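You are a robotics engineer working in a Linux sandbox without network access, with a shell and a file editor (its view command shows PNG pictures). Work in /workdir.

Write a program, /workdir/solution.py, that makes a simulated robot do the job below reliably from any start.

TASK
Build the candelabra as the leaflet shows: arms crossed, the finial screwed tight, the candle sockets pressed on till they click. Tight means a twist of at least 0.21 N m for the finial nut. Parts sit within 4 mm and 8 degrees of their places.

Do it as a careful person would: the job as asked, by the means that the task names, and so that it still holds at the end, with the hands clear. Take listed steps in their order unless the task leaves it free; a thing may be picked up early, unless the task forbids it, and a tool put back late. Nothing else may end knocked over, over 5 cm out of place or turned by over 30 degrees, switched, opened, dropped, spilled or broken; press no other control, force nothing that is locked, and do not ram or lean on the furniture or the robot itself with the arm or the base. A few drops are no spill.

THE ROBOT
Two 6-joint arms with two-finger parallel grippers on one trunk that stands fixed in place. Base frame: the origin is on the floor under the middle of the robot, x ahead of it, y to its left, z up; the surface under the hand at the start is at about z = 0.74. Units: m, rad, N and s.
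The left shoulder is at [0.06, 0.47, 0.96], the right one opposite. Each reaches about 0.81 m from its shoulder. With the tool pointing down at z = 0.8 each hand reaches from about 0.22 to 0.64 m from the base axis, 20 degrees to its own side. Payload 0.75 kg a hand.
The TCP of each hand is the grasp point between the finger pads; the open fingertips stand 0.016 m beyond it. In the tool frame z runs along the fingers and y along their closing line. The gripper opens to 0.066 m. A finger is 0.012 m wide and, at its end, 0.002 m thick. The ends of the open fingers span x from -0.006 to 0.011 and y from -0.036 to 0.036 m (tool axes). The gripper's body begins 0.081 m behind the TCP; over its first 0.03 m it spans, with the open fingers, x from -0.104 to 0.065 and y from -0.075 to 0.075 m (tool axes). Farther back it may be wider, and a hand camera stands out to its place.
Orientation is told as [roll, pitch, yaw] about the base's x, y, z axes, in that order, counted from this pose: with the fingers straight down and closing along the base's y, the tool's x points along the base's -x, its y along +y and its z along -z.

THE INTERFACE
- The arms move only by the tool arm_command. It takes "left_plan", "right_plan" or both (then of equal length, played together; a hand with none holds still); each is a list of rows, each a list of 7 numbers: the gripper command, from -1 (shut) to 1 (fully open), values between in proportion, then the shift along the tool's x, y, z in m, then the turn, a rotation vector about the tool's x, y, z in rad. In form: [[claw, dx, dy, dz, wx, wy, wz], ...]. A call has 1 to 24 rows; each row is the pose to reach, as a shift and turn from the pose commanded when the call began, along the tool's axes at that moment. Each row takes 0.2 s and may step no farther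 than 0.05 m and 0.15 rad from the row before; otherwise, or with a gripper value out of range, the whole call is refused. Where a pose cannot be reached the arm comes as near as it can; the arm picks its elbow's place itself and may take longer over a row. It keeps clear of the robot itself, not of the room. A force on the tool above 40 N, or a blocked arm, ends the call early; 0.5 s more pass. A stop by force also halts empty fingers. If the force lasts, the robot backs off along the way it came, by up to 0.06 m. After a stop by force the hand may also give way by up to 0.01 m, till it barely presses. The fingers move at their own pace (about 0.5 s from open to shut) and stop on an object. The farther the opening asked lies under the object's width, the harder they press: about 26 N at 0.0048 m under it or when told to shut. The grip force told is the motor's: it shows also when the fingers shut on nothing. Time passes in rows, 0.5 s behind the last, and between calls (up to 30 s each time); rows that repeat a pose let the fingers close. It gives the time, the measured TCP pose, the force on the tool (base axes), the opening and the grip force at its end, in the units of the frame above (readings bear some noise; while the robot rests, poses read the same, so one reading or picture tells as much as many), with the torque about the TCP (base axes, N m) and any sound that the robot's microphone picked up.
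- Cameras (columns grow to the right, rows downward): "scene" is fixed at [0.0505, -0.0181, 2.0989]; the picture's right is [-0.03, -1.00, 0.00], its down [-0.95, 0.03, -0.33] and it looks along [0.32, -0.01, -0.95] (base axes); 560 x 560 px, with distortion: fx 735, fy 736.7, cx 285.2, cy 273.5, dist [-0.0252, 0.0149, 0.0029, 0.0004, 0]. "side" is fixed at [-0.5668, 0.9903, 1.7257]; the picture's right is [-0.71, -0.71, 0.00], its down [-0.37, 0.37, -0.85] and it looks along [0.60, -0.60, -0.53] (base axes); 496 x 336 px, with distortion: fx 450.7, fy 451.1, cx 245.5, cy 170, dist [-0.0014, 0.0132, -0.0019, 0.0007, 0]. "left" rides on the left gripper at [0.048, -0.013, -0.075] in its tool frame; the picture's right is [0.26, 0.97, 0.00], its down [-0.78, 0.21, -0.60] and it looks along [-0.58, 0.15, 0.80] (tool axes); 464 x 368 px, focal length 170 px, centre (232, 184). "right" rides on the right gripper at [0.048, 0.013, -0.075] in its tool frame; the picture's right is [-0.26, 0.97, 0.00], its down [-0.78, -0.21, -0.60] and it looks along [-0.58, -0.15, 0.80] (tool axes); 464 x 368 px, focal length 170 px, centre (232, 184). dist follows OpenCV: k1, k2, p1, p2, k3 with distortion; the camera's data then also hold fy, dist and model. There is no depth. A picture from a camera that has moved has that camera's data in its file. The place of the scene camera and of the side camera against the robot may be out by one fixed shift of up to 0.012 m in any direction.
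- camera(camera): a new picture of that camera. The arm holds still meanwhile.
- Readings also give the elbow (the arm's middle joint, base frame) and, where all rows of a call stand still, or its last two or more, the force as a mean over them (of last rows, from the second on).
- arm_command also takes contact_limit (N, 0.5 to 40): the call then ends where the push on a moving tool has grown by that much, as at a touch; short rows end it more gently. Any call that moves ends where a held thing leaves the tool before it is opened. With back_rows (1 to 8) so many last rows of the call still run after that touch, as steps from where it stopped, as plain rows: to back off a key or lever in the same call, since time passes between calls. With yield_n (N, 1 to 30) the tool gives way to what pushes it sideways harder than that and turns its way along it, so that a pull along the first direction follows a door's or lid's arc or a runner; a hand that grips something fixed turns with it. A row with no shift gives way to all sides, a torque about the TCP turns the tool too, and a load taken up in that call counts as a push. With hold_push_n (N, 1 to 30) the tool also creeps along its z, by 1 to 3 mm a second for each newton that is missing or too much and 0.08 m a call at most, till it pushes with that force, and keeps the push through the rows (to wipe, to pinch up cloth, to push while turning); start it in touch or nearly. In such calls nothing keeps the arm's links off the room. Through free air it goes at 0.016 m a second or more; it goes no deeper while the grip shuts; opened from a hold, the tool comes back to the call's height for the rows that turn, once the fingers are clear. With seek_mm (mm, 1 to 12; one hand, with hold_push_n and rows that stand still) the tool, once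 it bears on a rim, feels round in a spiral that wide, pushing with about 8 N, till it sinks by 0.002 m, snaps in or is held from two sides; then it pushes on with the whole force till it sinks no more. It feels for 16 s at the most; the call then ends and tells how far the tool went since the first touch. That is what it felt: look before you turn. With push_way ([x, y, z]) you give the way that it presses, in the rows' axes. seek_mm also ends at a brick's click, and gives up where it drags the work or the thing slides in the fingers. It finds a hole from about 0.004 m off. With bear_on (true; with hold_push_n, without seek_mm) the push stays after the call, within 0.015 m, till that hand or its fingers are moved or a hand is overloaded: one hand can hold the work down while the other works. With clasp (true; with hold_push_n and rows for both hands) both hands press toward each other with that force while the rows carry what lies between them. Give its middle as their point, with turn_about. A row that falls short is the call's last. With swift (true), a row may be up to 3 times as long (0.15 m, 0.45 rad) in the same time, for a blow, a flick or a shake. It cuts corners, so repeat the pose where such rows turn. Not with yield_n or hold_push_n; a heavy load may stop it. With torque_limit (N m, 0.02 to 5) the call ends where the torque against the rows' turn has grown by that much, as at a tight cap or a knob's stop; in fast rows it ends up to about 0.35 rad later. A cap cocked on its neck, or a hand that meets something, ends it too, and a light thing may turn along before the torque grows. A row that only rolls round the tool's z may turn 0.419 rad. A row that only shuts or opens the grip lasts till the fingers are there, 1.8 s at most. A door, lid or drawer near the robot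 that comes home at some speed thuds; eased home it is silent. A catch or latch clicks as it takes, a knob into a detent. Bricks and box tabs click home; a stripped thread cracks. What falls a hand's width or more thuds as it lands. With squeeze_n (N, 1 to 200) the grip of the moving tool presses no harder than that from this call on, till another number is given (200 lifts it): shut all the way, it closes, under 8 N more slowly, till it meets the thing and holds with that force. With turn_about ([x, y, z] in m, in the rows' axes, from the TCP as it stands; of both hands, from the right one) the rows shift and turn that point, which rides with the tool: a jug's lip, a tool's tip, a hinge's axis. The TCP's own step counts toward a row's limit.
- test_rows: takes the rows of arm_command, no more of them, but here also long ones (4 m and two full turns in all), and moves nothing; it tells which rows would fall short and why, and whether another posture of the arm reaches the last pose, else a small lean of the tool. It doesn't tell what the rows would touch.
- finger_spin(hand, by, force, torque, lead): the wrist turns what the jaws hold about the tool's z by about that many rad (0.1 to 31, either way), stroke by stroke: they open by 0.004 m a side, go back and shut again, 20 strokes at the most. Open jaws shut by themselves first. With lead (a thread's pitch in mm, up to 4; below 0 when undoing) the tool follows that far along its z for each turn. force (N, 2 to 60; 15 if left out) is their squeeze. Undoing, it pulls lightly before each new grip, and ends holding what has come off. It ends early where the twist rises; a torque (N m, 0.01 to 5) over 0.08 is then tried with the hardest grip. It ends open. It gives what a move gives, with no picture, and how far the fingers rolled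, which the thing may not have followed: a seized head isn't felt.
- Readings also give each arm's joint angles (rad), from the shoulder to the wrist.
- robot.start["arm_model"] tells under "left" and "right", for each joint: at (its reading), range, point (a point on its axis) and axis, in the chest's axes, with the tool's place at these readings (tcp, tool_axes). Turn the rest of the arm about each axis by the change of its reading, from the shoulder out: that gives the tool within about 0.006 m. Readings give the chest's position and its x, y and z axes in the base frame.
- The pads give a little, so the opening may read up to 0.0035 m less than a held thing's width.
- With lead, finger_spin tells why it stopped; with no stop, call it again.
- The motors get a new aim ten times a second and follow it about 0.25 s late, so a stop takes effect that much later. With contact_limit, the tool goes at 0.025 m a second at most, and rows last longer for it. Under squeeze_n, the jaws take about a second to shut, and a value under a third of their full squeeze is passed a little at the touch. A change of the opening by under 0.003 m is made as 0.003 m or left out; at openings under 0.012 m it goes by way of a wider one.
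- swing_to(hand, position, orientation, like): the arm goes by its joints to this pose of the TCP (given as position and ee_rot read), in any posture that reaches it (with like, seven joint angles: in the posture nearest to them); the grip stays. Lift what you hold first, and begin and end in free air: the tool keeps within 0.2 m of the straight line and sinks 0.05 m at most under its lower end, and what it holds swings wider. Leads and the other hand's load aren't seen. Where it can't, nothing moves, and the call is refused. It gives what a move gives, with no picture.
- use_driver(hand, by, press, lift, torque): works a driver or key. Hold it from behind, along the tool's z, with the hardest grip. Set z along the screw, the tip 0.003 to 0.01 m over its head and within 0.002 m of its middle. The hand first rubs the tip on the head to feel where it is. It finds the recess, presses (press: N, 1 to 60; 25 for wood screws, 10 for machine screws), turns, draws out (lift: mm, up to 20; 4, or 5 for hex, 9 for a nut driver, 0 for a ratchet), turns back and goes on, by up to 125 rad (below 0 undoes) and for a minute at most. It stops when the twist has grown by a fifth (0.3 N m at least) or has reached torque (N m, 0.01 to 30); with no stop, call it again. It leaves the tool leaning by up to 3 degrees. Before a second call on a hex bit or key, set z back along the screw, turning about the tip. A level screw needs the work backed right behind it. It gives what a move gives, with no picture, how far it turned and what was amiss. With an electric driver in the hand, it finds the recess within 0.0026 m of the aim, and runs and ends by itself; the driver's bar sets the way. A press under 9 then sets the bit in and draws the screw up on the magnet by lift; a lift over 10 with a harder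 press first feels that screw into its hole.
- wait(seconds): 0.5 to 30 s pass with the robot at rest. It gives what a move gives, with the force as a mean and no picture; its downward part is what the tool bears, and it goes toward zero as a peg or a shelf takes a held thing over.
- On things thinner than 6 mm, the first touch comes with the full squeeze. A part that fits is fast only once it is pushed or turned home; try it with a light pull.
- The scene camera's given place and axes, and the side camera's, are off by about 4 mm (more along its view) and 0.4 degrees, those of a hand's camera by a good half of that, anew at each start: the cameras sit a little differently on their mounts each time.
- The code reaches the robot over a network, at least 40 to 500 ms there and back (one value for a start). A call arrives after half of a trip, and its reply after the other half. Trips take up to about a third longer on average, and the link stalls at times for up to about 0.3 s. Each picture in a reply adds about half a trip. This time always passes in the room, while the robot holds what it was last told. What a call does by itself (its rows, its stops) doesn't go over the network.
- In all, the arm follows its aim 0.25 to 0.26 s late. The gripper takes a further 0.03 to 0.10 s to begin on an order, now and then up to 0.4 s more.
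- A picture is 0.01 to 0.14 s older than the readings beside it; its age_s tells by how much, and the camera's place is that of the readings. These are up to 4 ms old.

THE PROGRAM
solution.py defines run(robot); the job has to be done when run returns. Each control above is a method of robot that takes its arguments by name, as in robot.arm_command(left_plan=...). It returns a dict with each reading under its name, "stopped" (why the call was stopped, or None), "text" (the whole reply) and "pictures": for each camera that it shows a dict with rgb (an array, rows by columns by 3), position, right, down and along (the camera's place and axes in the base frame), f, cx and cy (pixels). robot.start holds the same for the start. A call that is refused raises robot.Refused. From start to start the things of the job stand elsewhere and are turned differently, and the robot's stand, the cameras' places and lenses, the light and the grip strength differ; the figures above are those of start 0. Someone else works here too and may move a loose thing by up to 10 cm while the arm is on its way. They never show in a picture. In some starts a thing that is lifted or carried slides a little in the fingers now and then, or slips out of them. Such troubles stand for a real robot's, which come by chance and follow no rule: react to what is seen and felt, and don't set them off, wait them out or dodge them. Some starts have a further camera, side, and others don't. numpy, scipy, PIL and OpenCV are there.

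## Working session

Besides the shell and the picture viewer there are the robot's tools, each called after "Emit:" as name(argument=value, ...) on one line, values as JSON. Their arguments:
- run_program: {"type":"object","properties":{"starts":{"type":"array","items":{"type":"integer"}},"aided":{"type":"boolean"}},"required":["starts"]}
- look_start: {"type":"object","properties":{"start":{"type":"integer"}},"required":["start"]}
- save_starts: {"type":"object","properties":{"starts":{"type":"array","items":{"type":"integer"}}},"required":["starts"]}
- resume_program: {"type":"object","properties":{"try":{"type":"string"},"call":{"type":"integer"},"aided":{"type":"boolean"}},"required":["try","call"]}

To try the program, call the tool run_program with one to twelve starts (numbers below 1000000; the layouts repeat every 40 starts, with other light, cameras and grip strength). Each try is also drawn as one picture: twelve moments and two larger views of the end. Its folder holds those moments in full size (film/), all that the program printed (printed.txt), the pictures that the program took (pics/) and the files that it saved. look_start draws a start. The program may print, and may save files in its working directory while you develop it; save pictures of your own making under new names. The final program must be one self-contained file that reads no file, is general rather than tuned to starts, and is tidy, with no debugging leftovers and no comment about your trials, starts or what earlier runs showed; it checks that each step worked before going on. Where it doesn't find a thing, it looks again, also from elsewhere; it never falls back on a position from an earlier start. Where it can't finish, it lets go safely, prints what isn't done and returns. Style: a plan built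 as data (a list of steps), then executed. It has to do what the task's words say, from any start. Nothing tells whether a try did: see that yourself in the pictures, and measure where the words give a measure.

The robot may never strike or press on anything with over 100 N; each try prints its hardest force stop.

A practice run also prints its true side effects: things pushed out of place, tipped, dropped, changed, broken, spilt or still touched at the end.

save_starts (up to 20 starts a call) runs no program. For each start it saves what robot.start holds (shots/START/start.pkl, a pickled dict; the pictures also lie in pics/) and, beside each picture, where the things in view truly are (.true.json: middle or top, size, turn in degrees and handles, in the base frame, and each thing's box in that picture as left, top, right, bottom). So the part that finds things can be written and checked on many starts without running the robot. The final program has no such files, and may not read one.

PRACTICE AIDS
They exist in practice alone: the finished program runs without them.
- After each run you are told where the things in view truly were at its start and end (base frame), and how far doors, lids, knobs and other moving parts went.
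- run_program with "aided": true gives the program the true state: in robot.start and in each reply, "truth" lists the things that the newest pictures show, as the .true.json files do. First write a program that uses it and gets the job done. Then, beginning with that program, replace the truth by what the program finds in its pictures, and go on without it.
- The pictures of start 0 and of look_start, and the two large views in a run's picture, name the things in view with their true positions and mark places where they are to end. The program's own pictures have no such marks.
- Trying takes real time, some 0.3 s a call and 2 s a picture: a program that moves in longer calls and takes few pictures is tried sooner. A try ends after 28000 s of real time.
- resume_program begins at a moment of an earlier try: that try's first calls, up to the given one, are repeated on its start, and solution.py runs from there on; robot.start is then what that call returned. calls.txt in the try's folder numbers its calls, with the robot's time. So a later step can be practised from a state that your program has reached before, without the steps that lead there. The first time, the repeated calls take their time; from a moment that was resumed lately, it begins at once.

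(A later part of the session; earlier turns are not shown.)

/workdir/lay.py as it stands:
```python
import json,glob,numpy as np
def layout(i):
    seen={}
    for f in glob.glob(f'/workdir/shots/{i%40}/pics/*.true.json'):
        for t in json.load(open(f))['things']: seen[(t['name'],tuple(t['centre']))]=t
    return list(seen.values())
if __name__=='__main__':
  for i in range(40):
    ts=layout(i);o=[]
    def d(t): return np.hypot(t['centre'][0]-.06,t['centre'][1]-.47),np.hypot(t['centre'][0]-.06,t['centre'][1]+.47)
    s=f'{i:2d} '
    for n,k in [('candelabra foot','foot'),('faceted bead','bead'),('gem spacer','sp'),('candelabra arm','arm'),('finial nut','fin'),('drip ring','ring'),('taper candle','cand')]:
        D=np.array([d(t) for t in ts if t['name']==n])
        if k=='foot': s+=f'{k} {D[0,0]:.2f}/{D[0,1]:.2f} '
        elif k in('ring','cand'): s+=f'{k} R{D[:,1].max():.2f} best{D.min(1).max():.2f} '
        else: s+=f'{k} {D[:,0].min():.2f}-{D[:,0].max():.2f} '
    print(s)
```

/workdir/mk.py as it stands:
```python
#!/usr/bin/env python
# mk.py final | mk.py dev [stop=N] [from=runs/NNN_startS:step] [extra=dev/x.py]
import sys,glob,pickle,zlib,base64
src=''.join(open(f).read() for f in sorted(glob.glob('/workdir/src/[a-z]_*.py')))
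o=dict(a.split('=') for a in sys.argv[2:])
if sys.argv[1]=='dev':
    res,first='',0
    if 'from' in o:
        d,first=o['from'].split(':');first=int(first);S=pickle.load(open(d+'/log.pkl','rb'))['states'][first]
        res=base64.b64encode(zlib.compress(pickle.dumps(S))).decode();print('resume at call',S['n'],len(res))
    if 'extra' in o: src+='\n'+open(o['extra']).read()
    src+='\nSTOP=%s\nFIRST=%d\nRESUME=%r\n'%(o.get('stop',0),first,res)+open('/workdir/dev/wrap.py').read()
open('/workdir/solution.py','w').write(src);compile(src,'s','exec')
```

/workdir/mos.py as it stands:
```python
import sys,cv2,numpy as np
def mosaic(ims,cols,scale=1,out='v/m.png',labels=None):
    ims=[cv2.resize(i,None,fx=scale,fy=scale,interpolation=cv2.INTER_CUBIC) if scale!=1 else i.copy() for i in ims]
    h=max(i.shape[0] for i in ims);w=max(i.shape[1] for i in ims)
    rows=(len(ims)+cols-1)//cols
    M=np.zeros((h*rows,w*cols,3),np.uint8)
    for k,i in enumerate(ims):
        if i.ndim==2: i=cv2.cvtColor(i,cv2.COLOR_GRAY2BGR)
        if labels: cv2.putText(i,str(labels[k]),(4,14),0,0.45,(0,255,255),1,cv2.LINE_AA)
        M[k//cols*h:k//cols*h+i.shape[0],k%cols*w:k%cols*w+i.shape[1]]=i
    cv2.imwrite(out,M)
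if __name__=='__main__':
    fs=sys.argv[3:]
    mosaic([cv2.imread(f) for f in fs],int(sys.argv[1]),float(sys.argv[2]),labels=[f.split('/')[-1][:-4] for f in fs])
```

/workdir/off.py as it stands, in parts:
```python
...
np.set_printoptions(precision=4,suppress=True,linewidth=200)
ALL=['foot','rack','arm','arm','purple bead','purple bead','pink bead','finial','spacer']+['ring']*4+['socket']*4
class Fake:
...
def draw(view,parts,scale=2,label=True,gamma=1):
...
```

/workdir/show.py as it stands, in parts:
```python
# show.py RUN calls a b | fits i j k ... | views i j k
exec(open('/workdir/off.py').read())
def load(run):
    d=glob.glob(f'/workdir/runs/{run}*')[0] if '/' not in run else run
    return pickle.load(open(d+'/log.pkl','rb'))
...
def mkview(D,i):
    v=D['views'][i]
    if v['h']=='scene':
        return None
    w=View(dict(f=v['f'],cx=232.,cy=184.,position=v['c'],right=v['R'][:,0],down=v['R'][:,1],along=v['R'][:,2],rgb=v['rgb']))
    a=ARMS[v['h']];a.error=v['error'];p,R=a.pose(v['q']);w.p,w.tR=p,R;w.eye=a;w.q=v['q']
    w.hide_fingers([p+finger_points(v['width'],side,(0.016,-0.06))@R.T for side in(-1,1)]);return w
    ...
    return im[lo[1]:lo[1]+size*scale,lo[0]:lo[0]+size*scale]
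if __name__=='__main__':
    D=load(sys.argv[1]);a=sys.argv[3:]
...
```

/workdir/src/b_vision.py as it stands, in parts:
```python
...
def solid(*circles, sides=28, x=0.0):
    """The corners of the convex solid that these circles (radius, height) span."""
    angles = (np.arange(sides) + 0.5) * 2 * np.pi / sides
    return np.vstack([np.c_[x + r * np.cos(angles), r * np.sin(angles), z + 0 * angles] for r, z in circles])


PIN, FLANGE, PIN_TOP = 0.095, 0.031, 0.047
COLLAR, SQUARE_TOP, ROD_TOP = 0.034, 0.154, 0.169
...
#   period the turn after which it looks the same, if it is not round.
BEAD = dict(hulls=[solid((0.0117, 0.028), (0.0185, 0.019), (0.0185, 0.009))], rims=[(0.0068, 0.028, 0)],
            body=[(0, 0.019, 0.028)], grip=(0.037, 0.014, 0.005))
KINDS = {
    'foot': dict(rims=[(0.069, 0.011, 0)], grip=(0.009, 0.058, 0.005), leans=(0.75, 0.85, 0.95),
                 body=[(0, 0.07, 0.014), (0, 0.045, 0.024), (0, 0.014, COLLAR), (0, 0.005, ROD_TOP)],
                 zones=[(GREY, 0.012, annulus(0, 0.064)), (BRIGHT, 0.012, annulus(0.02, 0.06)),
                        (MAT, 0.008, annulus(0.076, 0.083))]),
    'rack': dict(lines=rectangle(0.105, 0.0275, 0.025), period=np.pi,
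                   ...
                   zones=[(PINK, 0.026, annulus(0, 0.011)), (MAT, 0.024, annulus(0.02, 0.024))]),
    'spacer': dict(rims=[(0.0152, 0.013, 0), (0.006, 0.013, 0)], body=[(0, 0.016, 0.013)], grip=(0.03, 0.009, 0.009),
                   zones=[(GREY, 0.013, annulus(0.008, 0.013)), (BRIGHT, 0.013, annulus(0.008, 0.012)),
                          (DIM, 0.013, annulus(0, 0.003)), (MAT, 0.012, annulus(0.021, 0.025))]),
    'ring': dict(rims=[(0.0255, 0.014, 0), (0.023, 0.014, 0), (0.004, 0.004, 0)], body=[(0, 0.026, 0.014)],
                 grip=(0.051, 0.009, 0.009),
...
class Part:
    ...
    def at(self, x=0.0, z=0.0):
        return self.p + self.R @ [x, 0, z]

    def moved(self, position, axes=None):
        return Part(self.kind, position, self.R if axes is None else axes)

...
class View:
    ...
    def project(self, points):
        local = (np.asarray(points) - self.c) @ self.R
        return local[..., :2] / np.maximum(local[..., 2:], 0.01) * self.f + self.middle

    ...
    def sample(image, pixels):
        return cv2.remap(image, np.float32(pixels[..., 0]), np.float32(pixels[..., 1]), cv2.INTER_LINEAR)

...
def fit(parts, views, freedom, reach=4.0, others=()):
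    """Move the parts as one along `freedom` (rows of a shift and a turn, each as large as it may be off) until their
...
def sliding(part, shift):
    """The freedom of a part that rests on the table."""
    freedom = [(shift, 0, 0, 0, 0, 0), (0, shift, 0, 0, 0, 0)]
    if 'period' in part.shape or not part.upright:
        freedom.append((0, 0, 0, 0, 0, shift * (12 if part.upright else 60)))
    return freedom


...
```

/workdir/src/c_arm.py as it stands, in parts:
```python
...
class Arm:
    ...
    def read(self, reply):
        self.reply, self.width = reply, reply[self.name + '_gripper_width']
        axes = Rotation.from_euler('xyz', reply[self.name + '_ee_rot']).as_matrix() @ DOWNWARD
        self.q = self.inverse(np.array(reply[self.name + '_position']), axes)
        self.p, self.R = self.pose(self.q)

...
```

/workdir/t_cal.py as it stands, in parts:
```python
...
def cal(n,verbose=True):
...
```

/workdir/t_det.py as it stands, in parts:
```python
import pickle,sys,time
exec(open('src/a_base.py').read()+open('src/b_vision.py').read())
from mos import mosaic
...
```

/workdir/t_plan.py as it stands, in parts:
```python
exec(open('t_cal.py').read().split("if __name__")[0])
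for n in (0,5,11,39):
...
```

View /workdir/v/m.png

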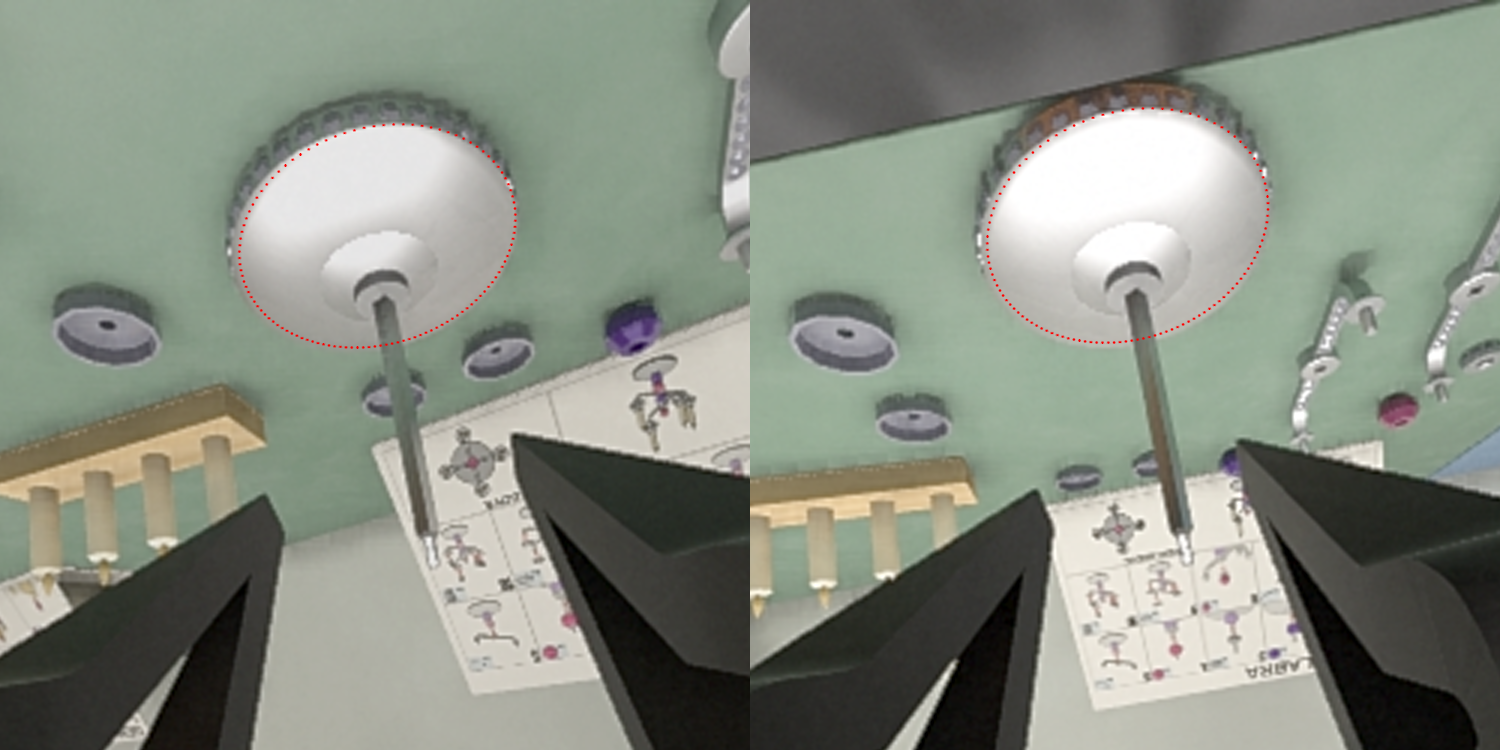

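```bash
cd /workdir; cat > t_rim.py <<'E'
exec(open('t_cal.py').read().split("if __name__")[0])
exec(open('show.py').read().split("if __name__")[0].replace("exec(open('/workdir/off.py').read())",""))
def pairs():
    out=[]
    for n in (0,5,11,39):
        A,O,sc,vs,parts,S,e=cal(n,False)
        out+=[(v,p) for (v,p,_,_),m in zip(S,e) if v is not sc and m<1]
    return out
def rimmap(prs,rs,zs,x=0,refit=True):
    ang=np.linspace(0,2*np.pi,48,endpoint=False);tot=np.zeros((len(zs),len(rs)));W=0
    for v,p in prs:
        p=p.moved(p.p)
        if refit: fit([p],[v],sliding(p,.001),2)
        loc=np.stack(np.broadcast_arrays(x+rs[None,:,None]*np.cos(ang),rs[None,:,None]*np.sin(ang),zs[:,None,None]),-1)
        P=p.p+loc@p.R.T;T=np.c_[-np.sin(ang),np.cos(ang),0*ang]@p.R.T
        u=v.project(P);t=v.project(P+1e-4*T)-u;t/=np.linalg.norm(t,axis=-1,keepdims=True);nn=t[...,::-1]*[1,-1]
        sh=u.shape[:3];f=lambda a:a.reshape(-1,48,2)
        a,b=v.sample(v.rgb,f(u+.5*nn)),v.sample(v.rgb,f(u-.5*nn));fr=v.sample(v.free,f(u))
        s=np.linalg.norm(a-b,axis=-1)/((a+b).mean(-1)/2+25);s=s/(s+.15)*fr
        w=(.15/np.linalg.norm(p.p-v.c))**2;tot+=w*s.mean(1).reshape(sh[:2]);W+=w
    return tot/W
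def peaks(m,rs,zs,n=6):
    from scipy.ndimage import maximum_filter
    pk=np.argwhere(m==maximum_filter(m,7));pk=sorted(pk,key=lambda k:-m[tuple(k)])[:n]
    return ['r%.4f z%.4f %.2f'%(rs[j],zs[i],m[i,j]) for i,j in pk]
def pic(m,k=4): return cv2.applyColorMap(cv2.resize(np.uint8(255*m[::-1]/m.max()),None,fx=k,fy=k),cv2.COLORMAP_TURBO)
if __name__=='__main__':
    P=pairs();ims=[]
    for kind,rs,zs,x in [('foot',np.arange(0,.076,.0005),np.arange(0,.045,.0005),0),('ring',np.arange(0,.03,.00025),np.arange(-.002,.02,.00025),0),
       ('socket',np.arange(0,.02,.00025),np.arange(0.015,.042,.00025),0),('spacer',np.arange(0,.02,.00025),np.arange(-.002,.02,.00025),0),
       ('purple bead',np.arange(0,.022,.00025),np.arange(0.005,.035,.00025),0),('arm',np.arange(0,.02,.00025),np.arange(0,.02,.00025),0),('arm',np.arange(0,.02,.00025),np.arange(0.02,.055,.00025),PIN)]:
        pr=[q for q in P if q[1].kind==kind];m=rimmap(pr,rs,zs,x);print(kind,len(pr),peaks(m,rs,zs));im=np.zeros((560,610 if kind=='foot' else 610,3),np.uint8);a=pic(m);im[:a.shape[0],:a.shape[1]]=a;ims.append(cv2.resize(im,None,fx=.6,fy=.6))
    mosaic(ims,4)
E
python t_rim.py
```

```text
foot 8 ['r0.0050 z0.0355 0.59', 'r0.0040 z0.0125 0.53', 'r0.0000 z0.0300 0.52', 'r0.0000 z0.0140 0.52', 'r0.0700 z0.0115 0.52', 'r0.0050 z0.0195 0.45']
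ring 56 ['r0.0037 z0.0065 0.69', 'r0.0240 z0.0110 0.62', 'r0.0258 z0.0138 0.57', 'r0.0230 z0.0030 0.55', 'r0.0213 z0.0065 0.55', 'r0.0080 z0.0198 0.27']
socket 69 ['r0.0145 z0.0363 0.71', 'r0.0120 z0.0310 0.69', 'r0.0090 z0.0238 0.58', 'r0.0128 z0.0152 0.49', 'r0.0000 z0.0375 0.34', 'r0.0013 z0.0363 0.34']
spacer 12 ['r0.0060 z0.0128 0.81', 'r0.0165 z0.0132 0.74', 'r0.0000 z0.0198 0.54', 'r0.0027 z0.0198 0.53', 'r0.0115 z-0.0018 0.48', 'r0.0148 z-0.0020 0.47']
purple bead 27 ['r0.0055 z0.0278 0.75', 'r0.0182 z0.0183 0.64', 'r0.0118 z0.0283 0.55', 'r0.0023 z0.0343 0.52', 'r0.0000 z0.0348 0.52', 'r0.0105 z0.0345 0.47']
arm 29 ['r0.0035 z0.0145 0.80', 'r0.0148 z0.0138 0.65', 'r0.0103 z0.0015 0.41', 'r0.0067 z0.0000 0.40']
arm 29 ['r0.0112 z0.0325 0.57', 'r0.0043 z0.0343 0.55', 'r0.0025 z0.0470 0.51', 'r0.0000 z0.0283 0.49', 'r0.0005 z0.0428 0.46', 'r0.0055 z0.0200 0.40']
```

View /workdir/v/m.png

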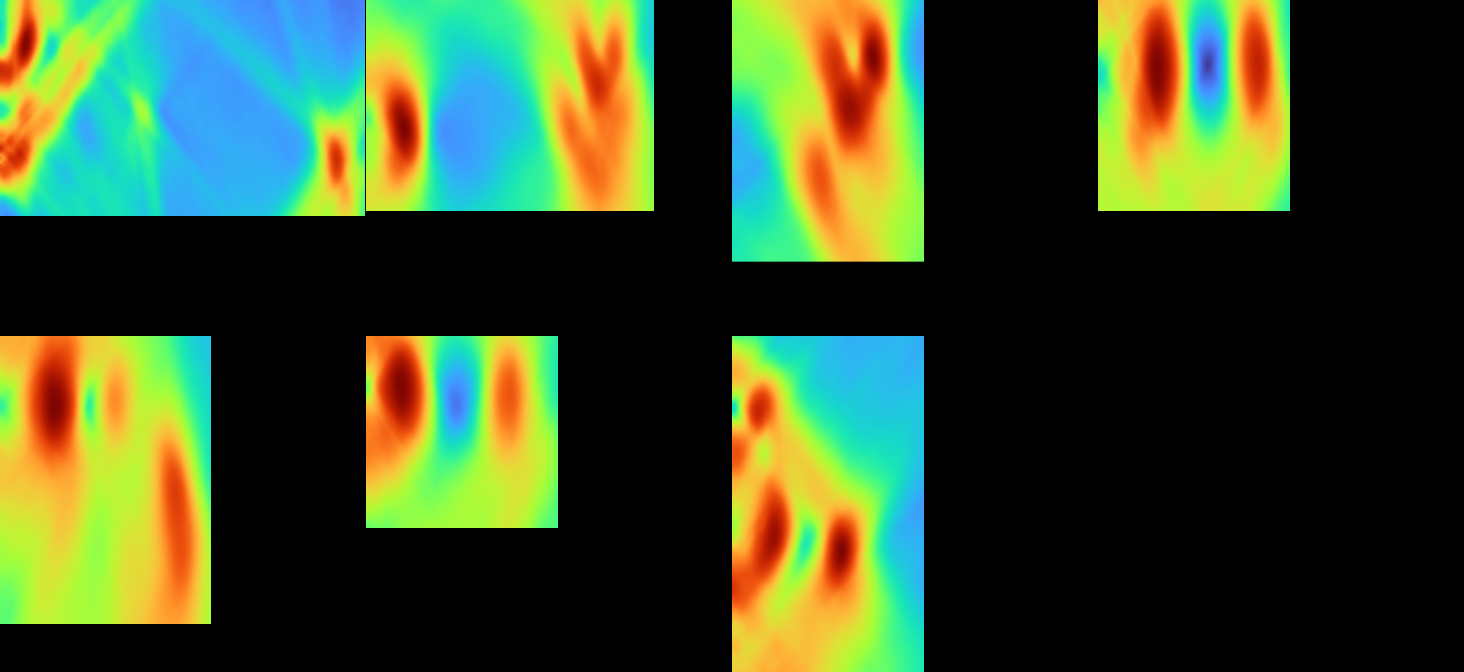

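```bash
cd /workdir; cat > t_rim2.py <<'E'
exec(open('t_rim.py').read().split("if __name__=='__main__':\n    P=")[0])
P=[]
for run in ('029','030','031'):
    D=load(run)
    for f in D['fits']:
        if f['after'][0][0]=='foot': P.append((mkview(D,f['view']),Part(*f['after'][0])))
rs,zs=np.arange(0,.076,.0005),np.arange(0,.045,.0005)
KINDS['foot']['rims']=[(.0135,.034,0),(.0665,.014,0)]
KINDS['foot']['hulls']=[solid((.0045,.036),(.0045,.15),sides=12)]
for v,p in P: a=p.p.copy();s=fit([p],[v],sliding(p,.003),8);print(p.p-a,s)
m=rimmap(P,rs,zs,0,False);print(peaks(m,rs,zs,12))
ims=[draw(v,[p],3,False,.7) for v,p in P[-2:]]
def crop(im,v,p): u=np.int32(v.project(p.at(0,.04))*3);return im[max(u[1]-250,0):max(u[1]-250,0)+560,u[0]-250:u[0]+250]
im=np.zeros((560,610,3),np.uint8);a=pic(m);im[:a.shape[0],:a.shape[1]]=a
cv2.imwrite('v/m.png',np.hstack([crop(i,*q) for i,q in zip(ims,P[-2:])]+[im]))
E
python t_rim2.py
```

```text
[-0.0026 -0.0001  0.    ] 0.47944123
[-0.0017 -0.0003  0.    ] 0.57485956
[-0.0033 -0.0018  0.    ] 0.5307198
[-0.0029 -0.0015  0.    ] 0.51855195
[-0.0018 -0.002   0.    ] 0.46312666
['r0.0005 z0.0165 0.70', 'r0.0005 z0.0320 0.65', 'r0.0050 z0.0360 0.62', 'r0.0045 z0.0190 0.61', 'r0.0000 z0.0225 0.60', 'r0.0100 z0.0240 0.52', 'r0.0140 z0.0280 0.49', 'r0.0705 z0.0145 0.47', 'r0.0070 z0.0270 0.46', 'r0.0110 z0.0305 0.43', 'r0.0135 z0.0335 0.43', 'r0.0165 z0.0090 0.32']
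```

View /workdir/v/m.png

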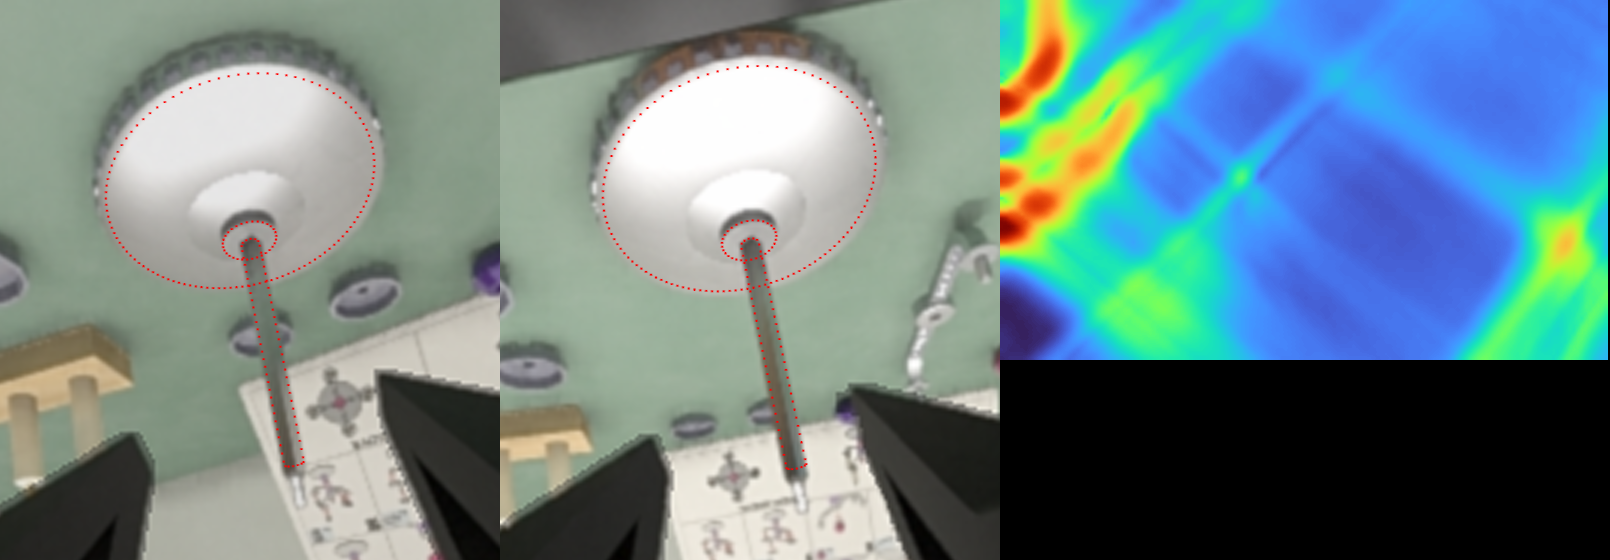

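```bash
cd /workdir; python - <<'E'
s=open('src/b_vision.py').read()
s=s.replace("'foot': dict(rims=[(0.069, 0.011, 0)],","'foot': dict(rims=[(0.07, 0.014, 0), (0.0135, COLLAR, 0)],")
s=s.replace("hulls=[solid((0.0117, 0.028), (0.0185, 0.019), (0.0185, 0.009))], rims=[(0.0068, 0.028, 0)]","hulls=[solid((0.0117, 0.028), (0.018, 0.019), (0.018, 0.009))], rims=[(0.006, 0.028, 0)]")
s=s.replace("rims=[(0.0152, 0.013, 0), (0.006, 0.013, 0)]","rims=[(0.0158, 0.013, 0), (0.006, 0.013, 0)]")
s=s.replace("(0.023, 0.014, 0), (0.004, 0.004, 0)]","(0.0228, 0.014, 0), (0.004, 0.005, 0)]")
open('src/b_vision.py','w').write(s)
E
python t_cal.py; ./mk.py dev
```

```text
align 1.35709810256958
0 83 [15, 4, 3, 6, 4, 2, 3, 2, 3, 6, 5, 5, 4, 6, 4, 4, 7] med 0.32 out 5 2.4073355197906494
0 82 [15, 4, 3, 6, 4, 2, 3, 2, 3, 6, 5, 5, 4, 5, 4, 4, 7] med 0.27 out 4 3.232900381088257
   [ 0.03 -0.14 -0.1  -1.63 -1.32  0.59] [2.5 1.2 0.3] [ 0.21 -0.07 -0.  ]
   [-0.09 -0.11  0.43 -0.9  -0.51 -1.45] [4.7 0.9 0.3] [ 0.05  0.07 -0.01]
   [ 2.9 -0.1  3.4 -0.8  4.5 -6.2]
 foo(1.0 -4.3) arm(3.0 -3.4) arm(2.3 -4.2) pur(2.2 -5.2) pur(2.2 -2.4) pin(3.0 -5.0) spa(3.3 -4.7) rin(1.7 -3.0) rin(0.1 -3.8) rin(0.4 -5.0) rin(1.8 -5.1)
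align 1.1996862888336182
5 67 [15, 5, 5, 4, 2, 4, 5, 2, 4, 1, 3, 2, 2, 2, 4, 2, 5] med 0.21 out 1 2.1719284057617188
5 71 [15, 6, 4, 5, 3, 5, 5, 2, 5, 1, 3, 2, 2, 2, 4, 2, 5] med 0.22 out 2 3.083146095275879
   [ 1.75 -0.3   0.15 -4.02  2.69 -0.36] [ 0.2 -1.2 -2. ] [0.11 0.03 0.  ]
   [-0.18 -0.08 -0.3   1.53  1.58 -0.85] [-0.1 -0.7 -1. ] [-0.03 -0.11 -0.  ]
   [ 5.6 -6.6  0.6  2.7  3.4 13. ]
 foo(-7.8 1.5) arm(-8.6 0.5) arm(-9.5 0.7) pur(-9.3 -0.6) pur(-10.0 0.2) pin(-10.2 -0.7) spa(-7.8 -0.5) rin(-9.2 1.5) rin(-6.5 5.2) rin(-8.8 2.6) rin(-6.4 0.3)
align 1.2436494827270508
11 61 [3, 3, 3, 3, 3, 6, 6, 3, 5, 3, 4, 3, 4, 4, 3, 1, 4] med 0.21 out 0 2.274768590927124
11 58 [3, 3, 3, 2, 3, 4, 6, 3, 5, 3, 4, 3, 4, 4, 3, 1, 4] med 0.21 out 0 2.9399280548095703
   [-0.52  0.11 -0.11  2.34  2.07 -2.42] [2.7 4.8 0.5] [-0.16  0.06 -0.03]
   [-0.04 -0.83  0.28  0.26  1.31  0.68] [-0.4  0.9  1.9] [-0.13  0.07 -0.  ]
   [ 4.4 -1.2  1.9 -0.4 -2.  -8.3]
 foo(-4.7 4.6) arm(-6.3 2.2) arm(-5.0 3.7) pur(-7.5 2.7) pur(-8.1 3.0) pin(-6.0 3.5) spa(-8.5 2.7) rin(-4.2 3.9) rin(-5.6 5.1) rin(-4.5 3.0) rin(-3.8 1.8)
align 1.080298900604248
39 78 [15, 5, 3, 4, 5, 4, 3, 3, 5, 4, 4, 4, 5, 4, 3, 3, 4] med 0.29 out 6 2.0048410892486572
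39 80 [15, 6, 3, 4, 6, 4, 3, 3, 5, 4, 4, 4, 5, 4, 3, 3, 4] med 0.29 out 4 2.754638910293579
   [ 1.33 -0.14  0.11 -2.69  1.27 -0.07] [-0.7 -1.2  2.2] [ 0.13 -0.02  0.01]
   [-0.91 -0.25 -0.45  2.77  0.48  1.82] [-1.6 -2.1  1.7] [-0.13 -0.17  0.02]
   [ 6.1 -0.2 -7.9 -0.6 -1.3  7.2]
 foo(-3.1 3.0) arm(-4.9 1.4) arm(-0.6 3.0) pur(-2.8 1.9) pur(-5.2 1.8) pin(-2.2 1.8) spa(-5.9 3.5) rin(-1.5 1.4) rin(-1.8 1.3) rin(0.5 2.4) rin(-0.9 1.7)
```

Emit:
run_program(starts=[0], aided=true)

```text
start 0: the program ran to its end; ended at 289 s after 166 calls; force stops 0; side effects: none; picture: runs/032_start0/film.png
truly, at the start (base frame, m): candelabra foot middle [0.476, -0.028, 0.824], turned 102.0 degrees; faceted bead middle [0.638, 0.089, 0.754], turned 77.0 degrees; gem spacer middle [0.512, 0.29, 0.746], turned 156.0 degrees; faceted bead middle [0.577, 0.242, 0.754], turned 170.0 degrees; candelabra arm middle [0.465, 0.136, 0.763], turned 2.0 degrees; faceted bead middle [0.325, 0.05, 0.754], turned 138.0 degrees; candelabra arm middle [0.401, 0.219, 0.763], turned 10.0 degrees; drip ring middle [0.337, -0.157, 0.747], turned -95.0 degrees; taper candle middle [0.538, -0.201, 0.8], turned -102.0 degrees; drip ring middle [0.609, -0.083, 0.747], turned -5.0 degrees; taper candle middle [0.527, -0.252, 0.8], turned -102.0 degrees; drip ring middle [0.317, -0.032, 0.747], turned 162.0 degrees; taper candle middle [0.516, -0.303, 0.8], turned -102.0 degrees; drip ring middle [0.61, 0.0, 0.747], turned 157.0 degrees; taper candle middle [0.505, -0.353, 0.8], turned -102.0 degrees; finial nut middle [0.331, 0.359, 0.755], turned -145.0 degrees
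truly, at the end (base frame, m): candelabra foot middle [0.324, -0.001, 0.824], turned 122.0 degrees; faceted bead middle [0.638, 0.089, 0.754], turned 77.0 degrees; gem spacer middle [0.324, -0.001, 0.808], turned 83.0 degrees; faceted bead middle [0.577, 0.242, 0.754], turned 170.0 degrees; candelabra arm middle [0.465, 0.136, 0.763], turned 2.0 degrees; faceted bead middle [0.324, -0.001, 0.788], turned 62.0 degrees; candelabra arm middle [0.401, 0.219, 0.763], turned 10.0 degrees; drip ring middle [0.337, -0.157, 0.747], turned -95.0 degrees; taper candle middle [0.538, -0.201, 0.8], turned -102.0 degrees; drip ring middle [0.609, -0.083, 0.747], turned -5.0 degrees; taper candle middle [0.527, -0.252, 0.8], turned -102.0 degrees; drip ring middle [0.431, -0.168, 0.747], turned -14.0 degrees; taper candle middle [0.516, -0.303, 0.8], turned -102.0 degrees; drip ring middle [0.61, 0.0, 0.747], turned 157.0 degrees; taper candle middle [0.505, -0.353, 0.8], turned -102.0 degrees; finial nut middle [0.331, 0.359, 0.755], turned -145.0 degrees
1 -0. ]
[97 167s]    fit 7 confirm purple bead sup 0.82 d [ 0.2 -0.2  0. ] [0. 0. 0.]
[102 183s]    fit 8 confirm foot sup 0.79 d [ 1.2 -1.   0. ] [0. 0. 0.]
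[123 214s]    fit 9 confirm foot sup 0.74 d [ 3.4 -0.8  0. ] [0. 0. 0.]
[123 214s] == step 2 thread the first purple bead real 78
[123 214s]   pick purple bead [0.3447 0.2798] left cost 0.09 lean 0.15 -> [ 0.3319 -0.003   0.829 ]
[128 227s]    fit 10 confirm purple bead sup 0.83 d [-0.5  0.1  0. ] [0. 0. 0.]
[134 234s]    fit 11 gauge purple bead sup 0.96 d [0.1 0.1 0.3] [0.3 0.1 0. ]
[134 234s]   held [ 1.7 -0.1 19. ] w 0.0366 gf 26.3
[137 244s]    fit 12 gauge purple bead sup 0.91 d [0.1 0.4 0.6] [-0.1  0.2  0. ]
[137 244s]    fit 13 locate foot sup 0.53 d [-2.2  0.7 -0.6] [0. 0. 0.]
[142 253s]    sink from [ 0.3301 -0.0023  0.9131] to [ 0.329  -0.0019  0.8994] want 0.9004 F [-0.9, 0.0, 1.0]
[146 258s]    fit 14 locate foot sup 0.49 d [-2.5 -1.4 -0. ] [0. 0. 0.]
[146 258s]    fit 15 inspect purple bead sup 0.51 d [-2.3 -0.7  0.6] [0. 0. 0.]
[146 258s] == step 3 thread the spacer real 92
[146 258s]   pick spacer [0.5163 0.2865] left cost 0.22 lean 0.15 -> [ 0.3272 -0.0037  0.8284]
[148 262s]    fit 16 confirm spacer sup 0.57 d [ 0.5 -1.   0. ] [0. 0. 0.]
[155 270s]    fit 17 gauge spacer sup 0.79 d [-0.1  0.   1.2] [-0.6  0.8  0. ]
[155 270s]   held [-0.3 -0.1 18.6] w 0.0297 gf 26.1
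[157 274s]    fit 18 gauge spacer sup 0.76 d [ 0.3 -0.3  0.8] [ 0.3  0.5 -0. ]
[157 274s]    fit 19 locate foot sup 0.60 d [-3.5 -1.  -0.1] [0. 0. 0.]
[162 283s]    sink from [ 0.3237 -0.0048  0.9089] to [ 0.3237 -0.0038  0.8987] want 0.9003 F [-3.7, 5.4, -1.0]
[166 289s]    fit 20 locate foot sup 0.42 d [ 0.2 -0.1 -0.1] [0. 0. 0.]
[166 289s]    fit 21 inspect spacer sup 0.24 d [ 0.7 -0.2 -0.2] [0. 0. 0.]
[166 289s] FAILED Failed('the spacer does not sit in its place')
Traceback (most recent call last):
  File "solution.py", line 1491, in run
    try: _run(ROBOT)
         ~~~~^^^^^^^
  File "solution.py", line 1396, in run
    action(bench, *arguments)
    ~~~~~~^^^^^^^^^^^^^^^^^^^
  File "solution.py", line 1483, in step
    try: return action(bench, *a)
                ~~~~~~^^^^^^^^^^^
  File "solution.py", line 1356, in thread
    inspect(bench, arm, Part(kind, stack_top(bench)))
    ~~~~~~~^^^^^^^^^^^^^^^^^^^^^^^^^^^^^^^^^^^^^^^^^^
  File "solution.py", line 1338, in inspect
    raise Failed(f'the {part.kind} does not sit in its place')
<run_path>.Failed: the spacer does not sit in its place

[166 289s] end real 103
```

```bash
cd /workdir; python show.py 032 fits190 13 14 15 19 20 21; python - <<'E'
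exec(open('show.py').read().split("if __name__")[0])
D=load('032')
for i in (8,9,13,14,19,20):
    f=D['fits'][i];v=D['views'][f['view']];print(i,v['h'],f['after'][0][1],[t['centre'] for t in v['truth'] if 'foot' in t['name']],v['q'],v['c'])
E
```

```text
8 right [ 0.4806 -0.0332  0.74  ] [[0.476, -0.028, 0.824]] [ 1.2612  0.7279  1.0813 -0.7474  1.3697  1.7383] [0.2729 0.0404 0.9451]
9 right [ 0.3319 -0.003   0.74  ] [[0.324, -0.001, 0.824]] [ 1.5594  0.4038  1.6495 -0.8242  1.1349  1.8659] [ 0.1109 -0.012   0.9451]
13 left [ 0.3297 -0.0023  0.7394] [[0.324, -0.001, 0.824]] [-1.033   0.7606  0.7267 -0.114   1.7147  1.7384] [0.3684 0.0226 1.0336]
14 left [ 0.3272 -0.0037  0.7394] [[0.324, -0.001, 0.824]] [-1.0046  0.7887  0.7989 -0.1174  1.6456  1.7823] [0.3827 0.028  0.9964]
19 left [ 0.3238 -0.0047  0.7393] [[0.324, -0.001, 0.824]] [-1.0569  0.778   0.6852 -0.0465  1.8147  2.5835] [ 0.3671 -0.0165  1.0367]
20 left [ 0.324  -0.0048  0.7392] [[0.324, -0.001, 0.824]] [-1.0377  0.8948  0.6149 -0.0452  1.793   2.5968] [ 0.3847 -0.0252  0.9917]
```

View /workdir/v/m.png

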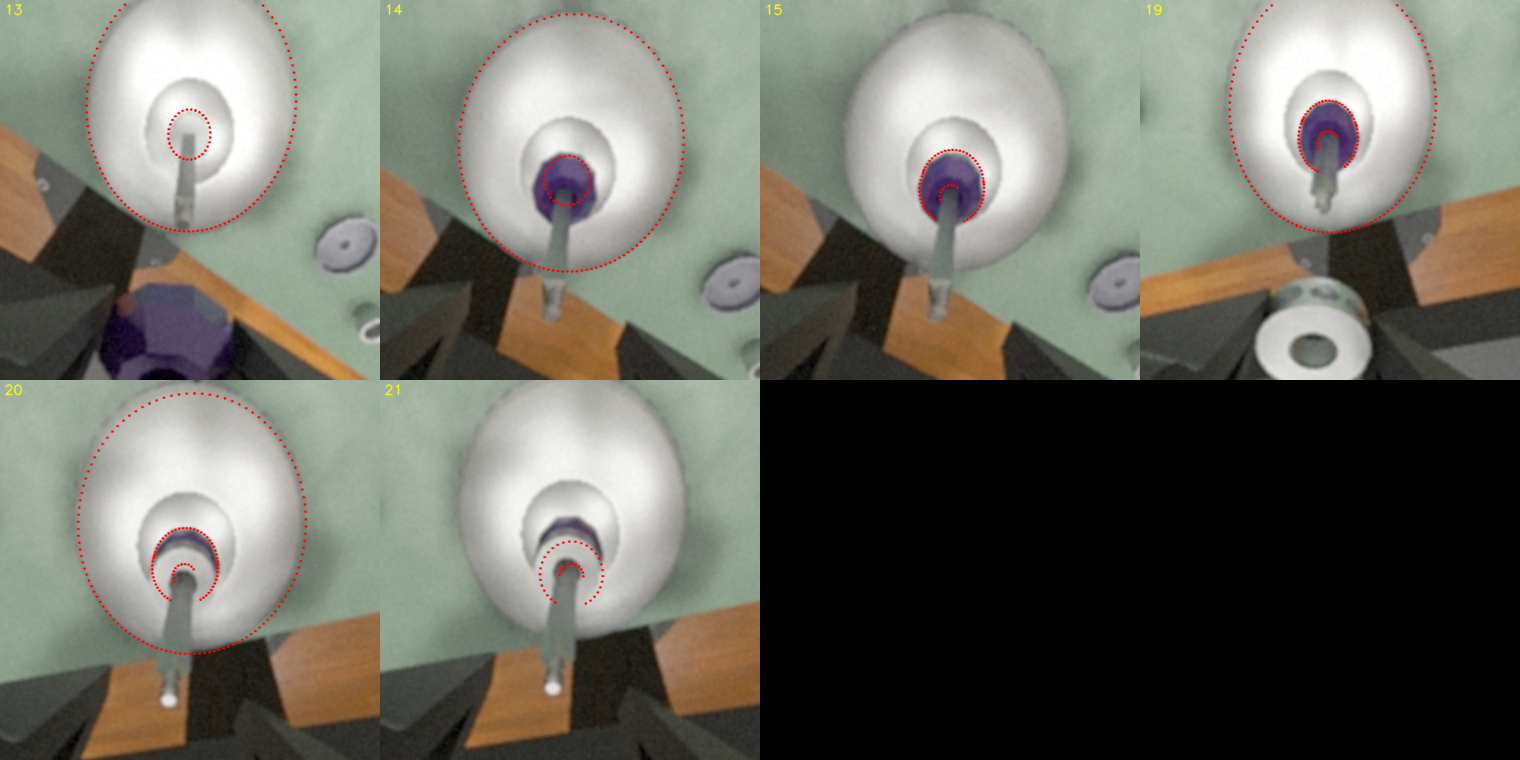

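```bash
cd /workdir; cat > t_e.py <<'E'
exec(open('show.py').read().split("if __name__")[0])
D=load('032');ims=[]
for i in (13,20):
    v=mkview(D,D['fits'][i]['view']);u=np.int32(v.project(Part(*D['fits'][i]['after'][0]).at(0,.06)))
    for k in (1,2.5,4):
        L=v.rgb.mean(2,keepdims=True);x=L+k*(v.rgb-L)
        g=np.sqrt((cv2.Sobel(x,-1,1,0)**2+cv2.Sobel(x,-1,0,1)**2).sum(2))/8/(L[...,0]+25)
        g=g[max(u[1]-100,0):max(u[1]-100,0)+200,u[0]-85:u[0]+85]
        ims.append(cv2.resize(cv2.cvtColor(np.uint8(255*g/(g+.15)),cv2.COLOR_GRAY2BGR),None,fx=2,fy=2))
mosaic(ims,3)
E
python t_e.py
```

```text
(no output)
```

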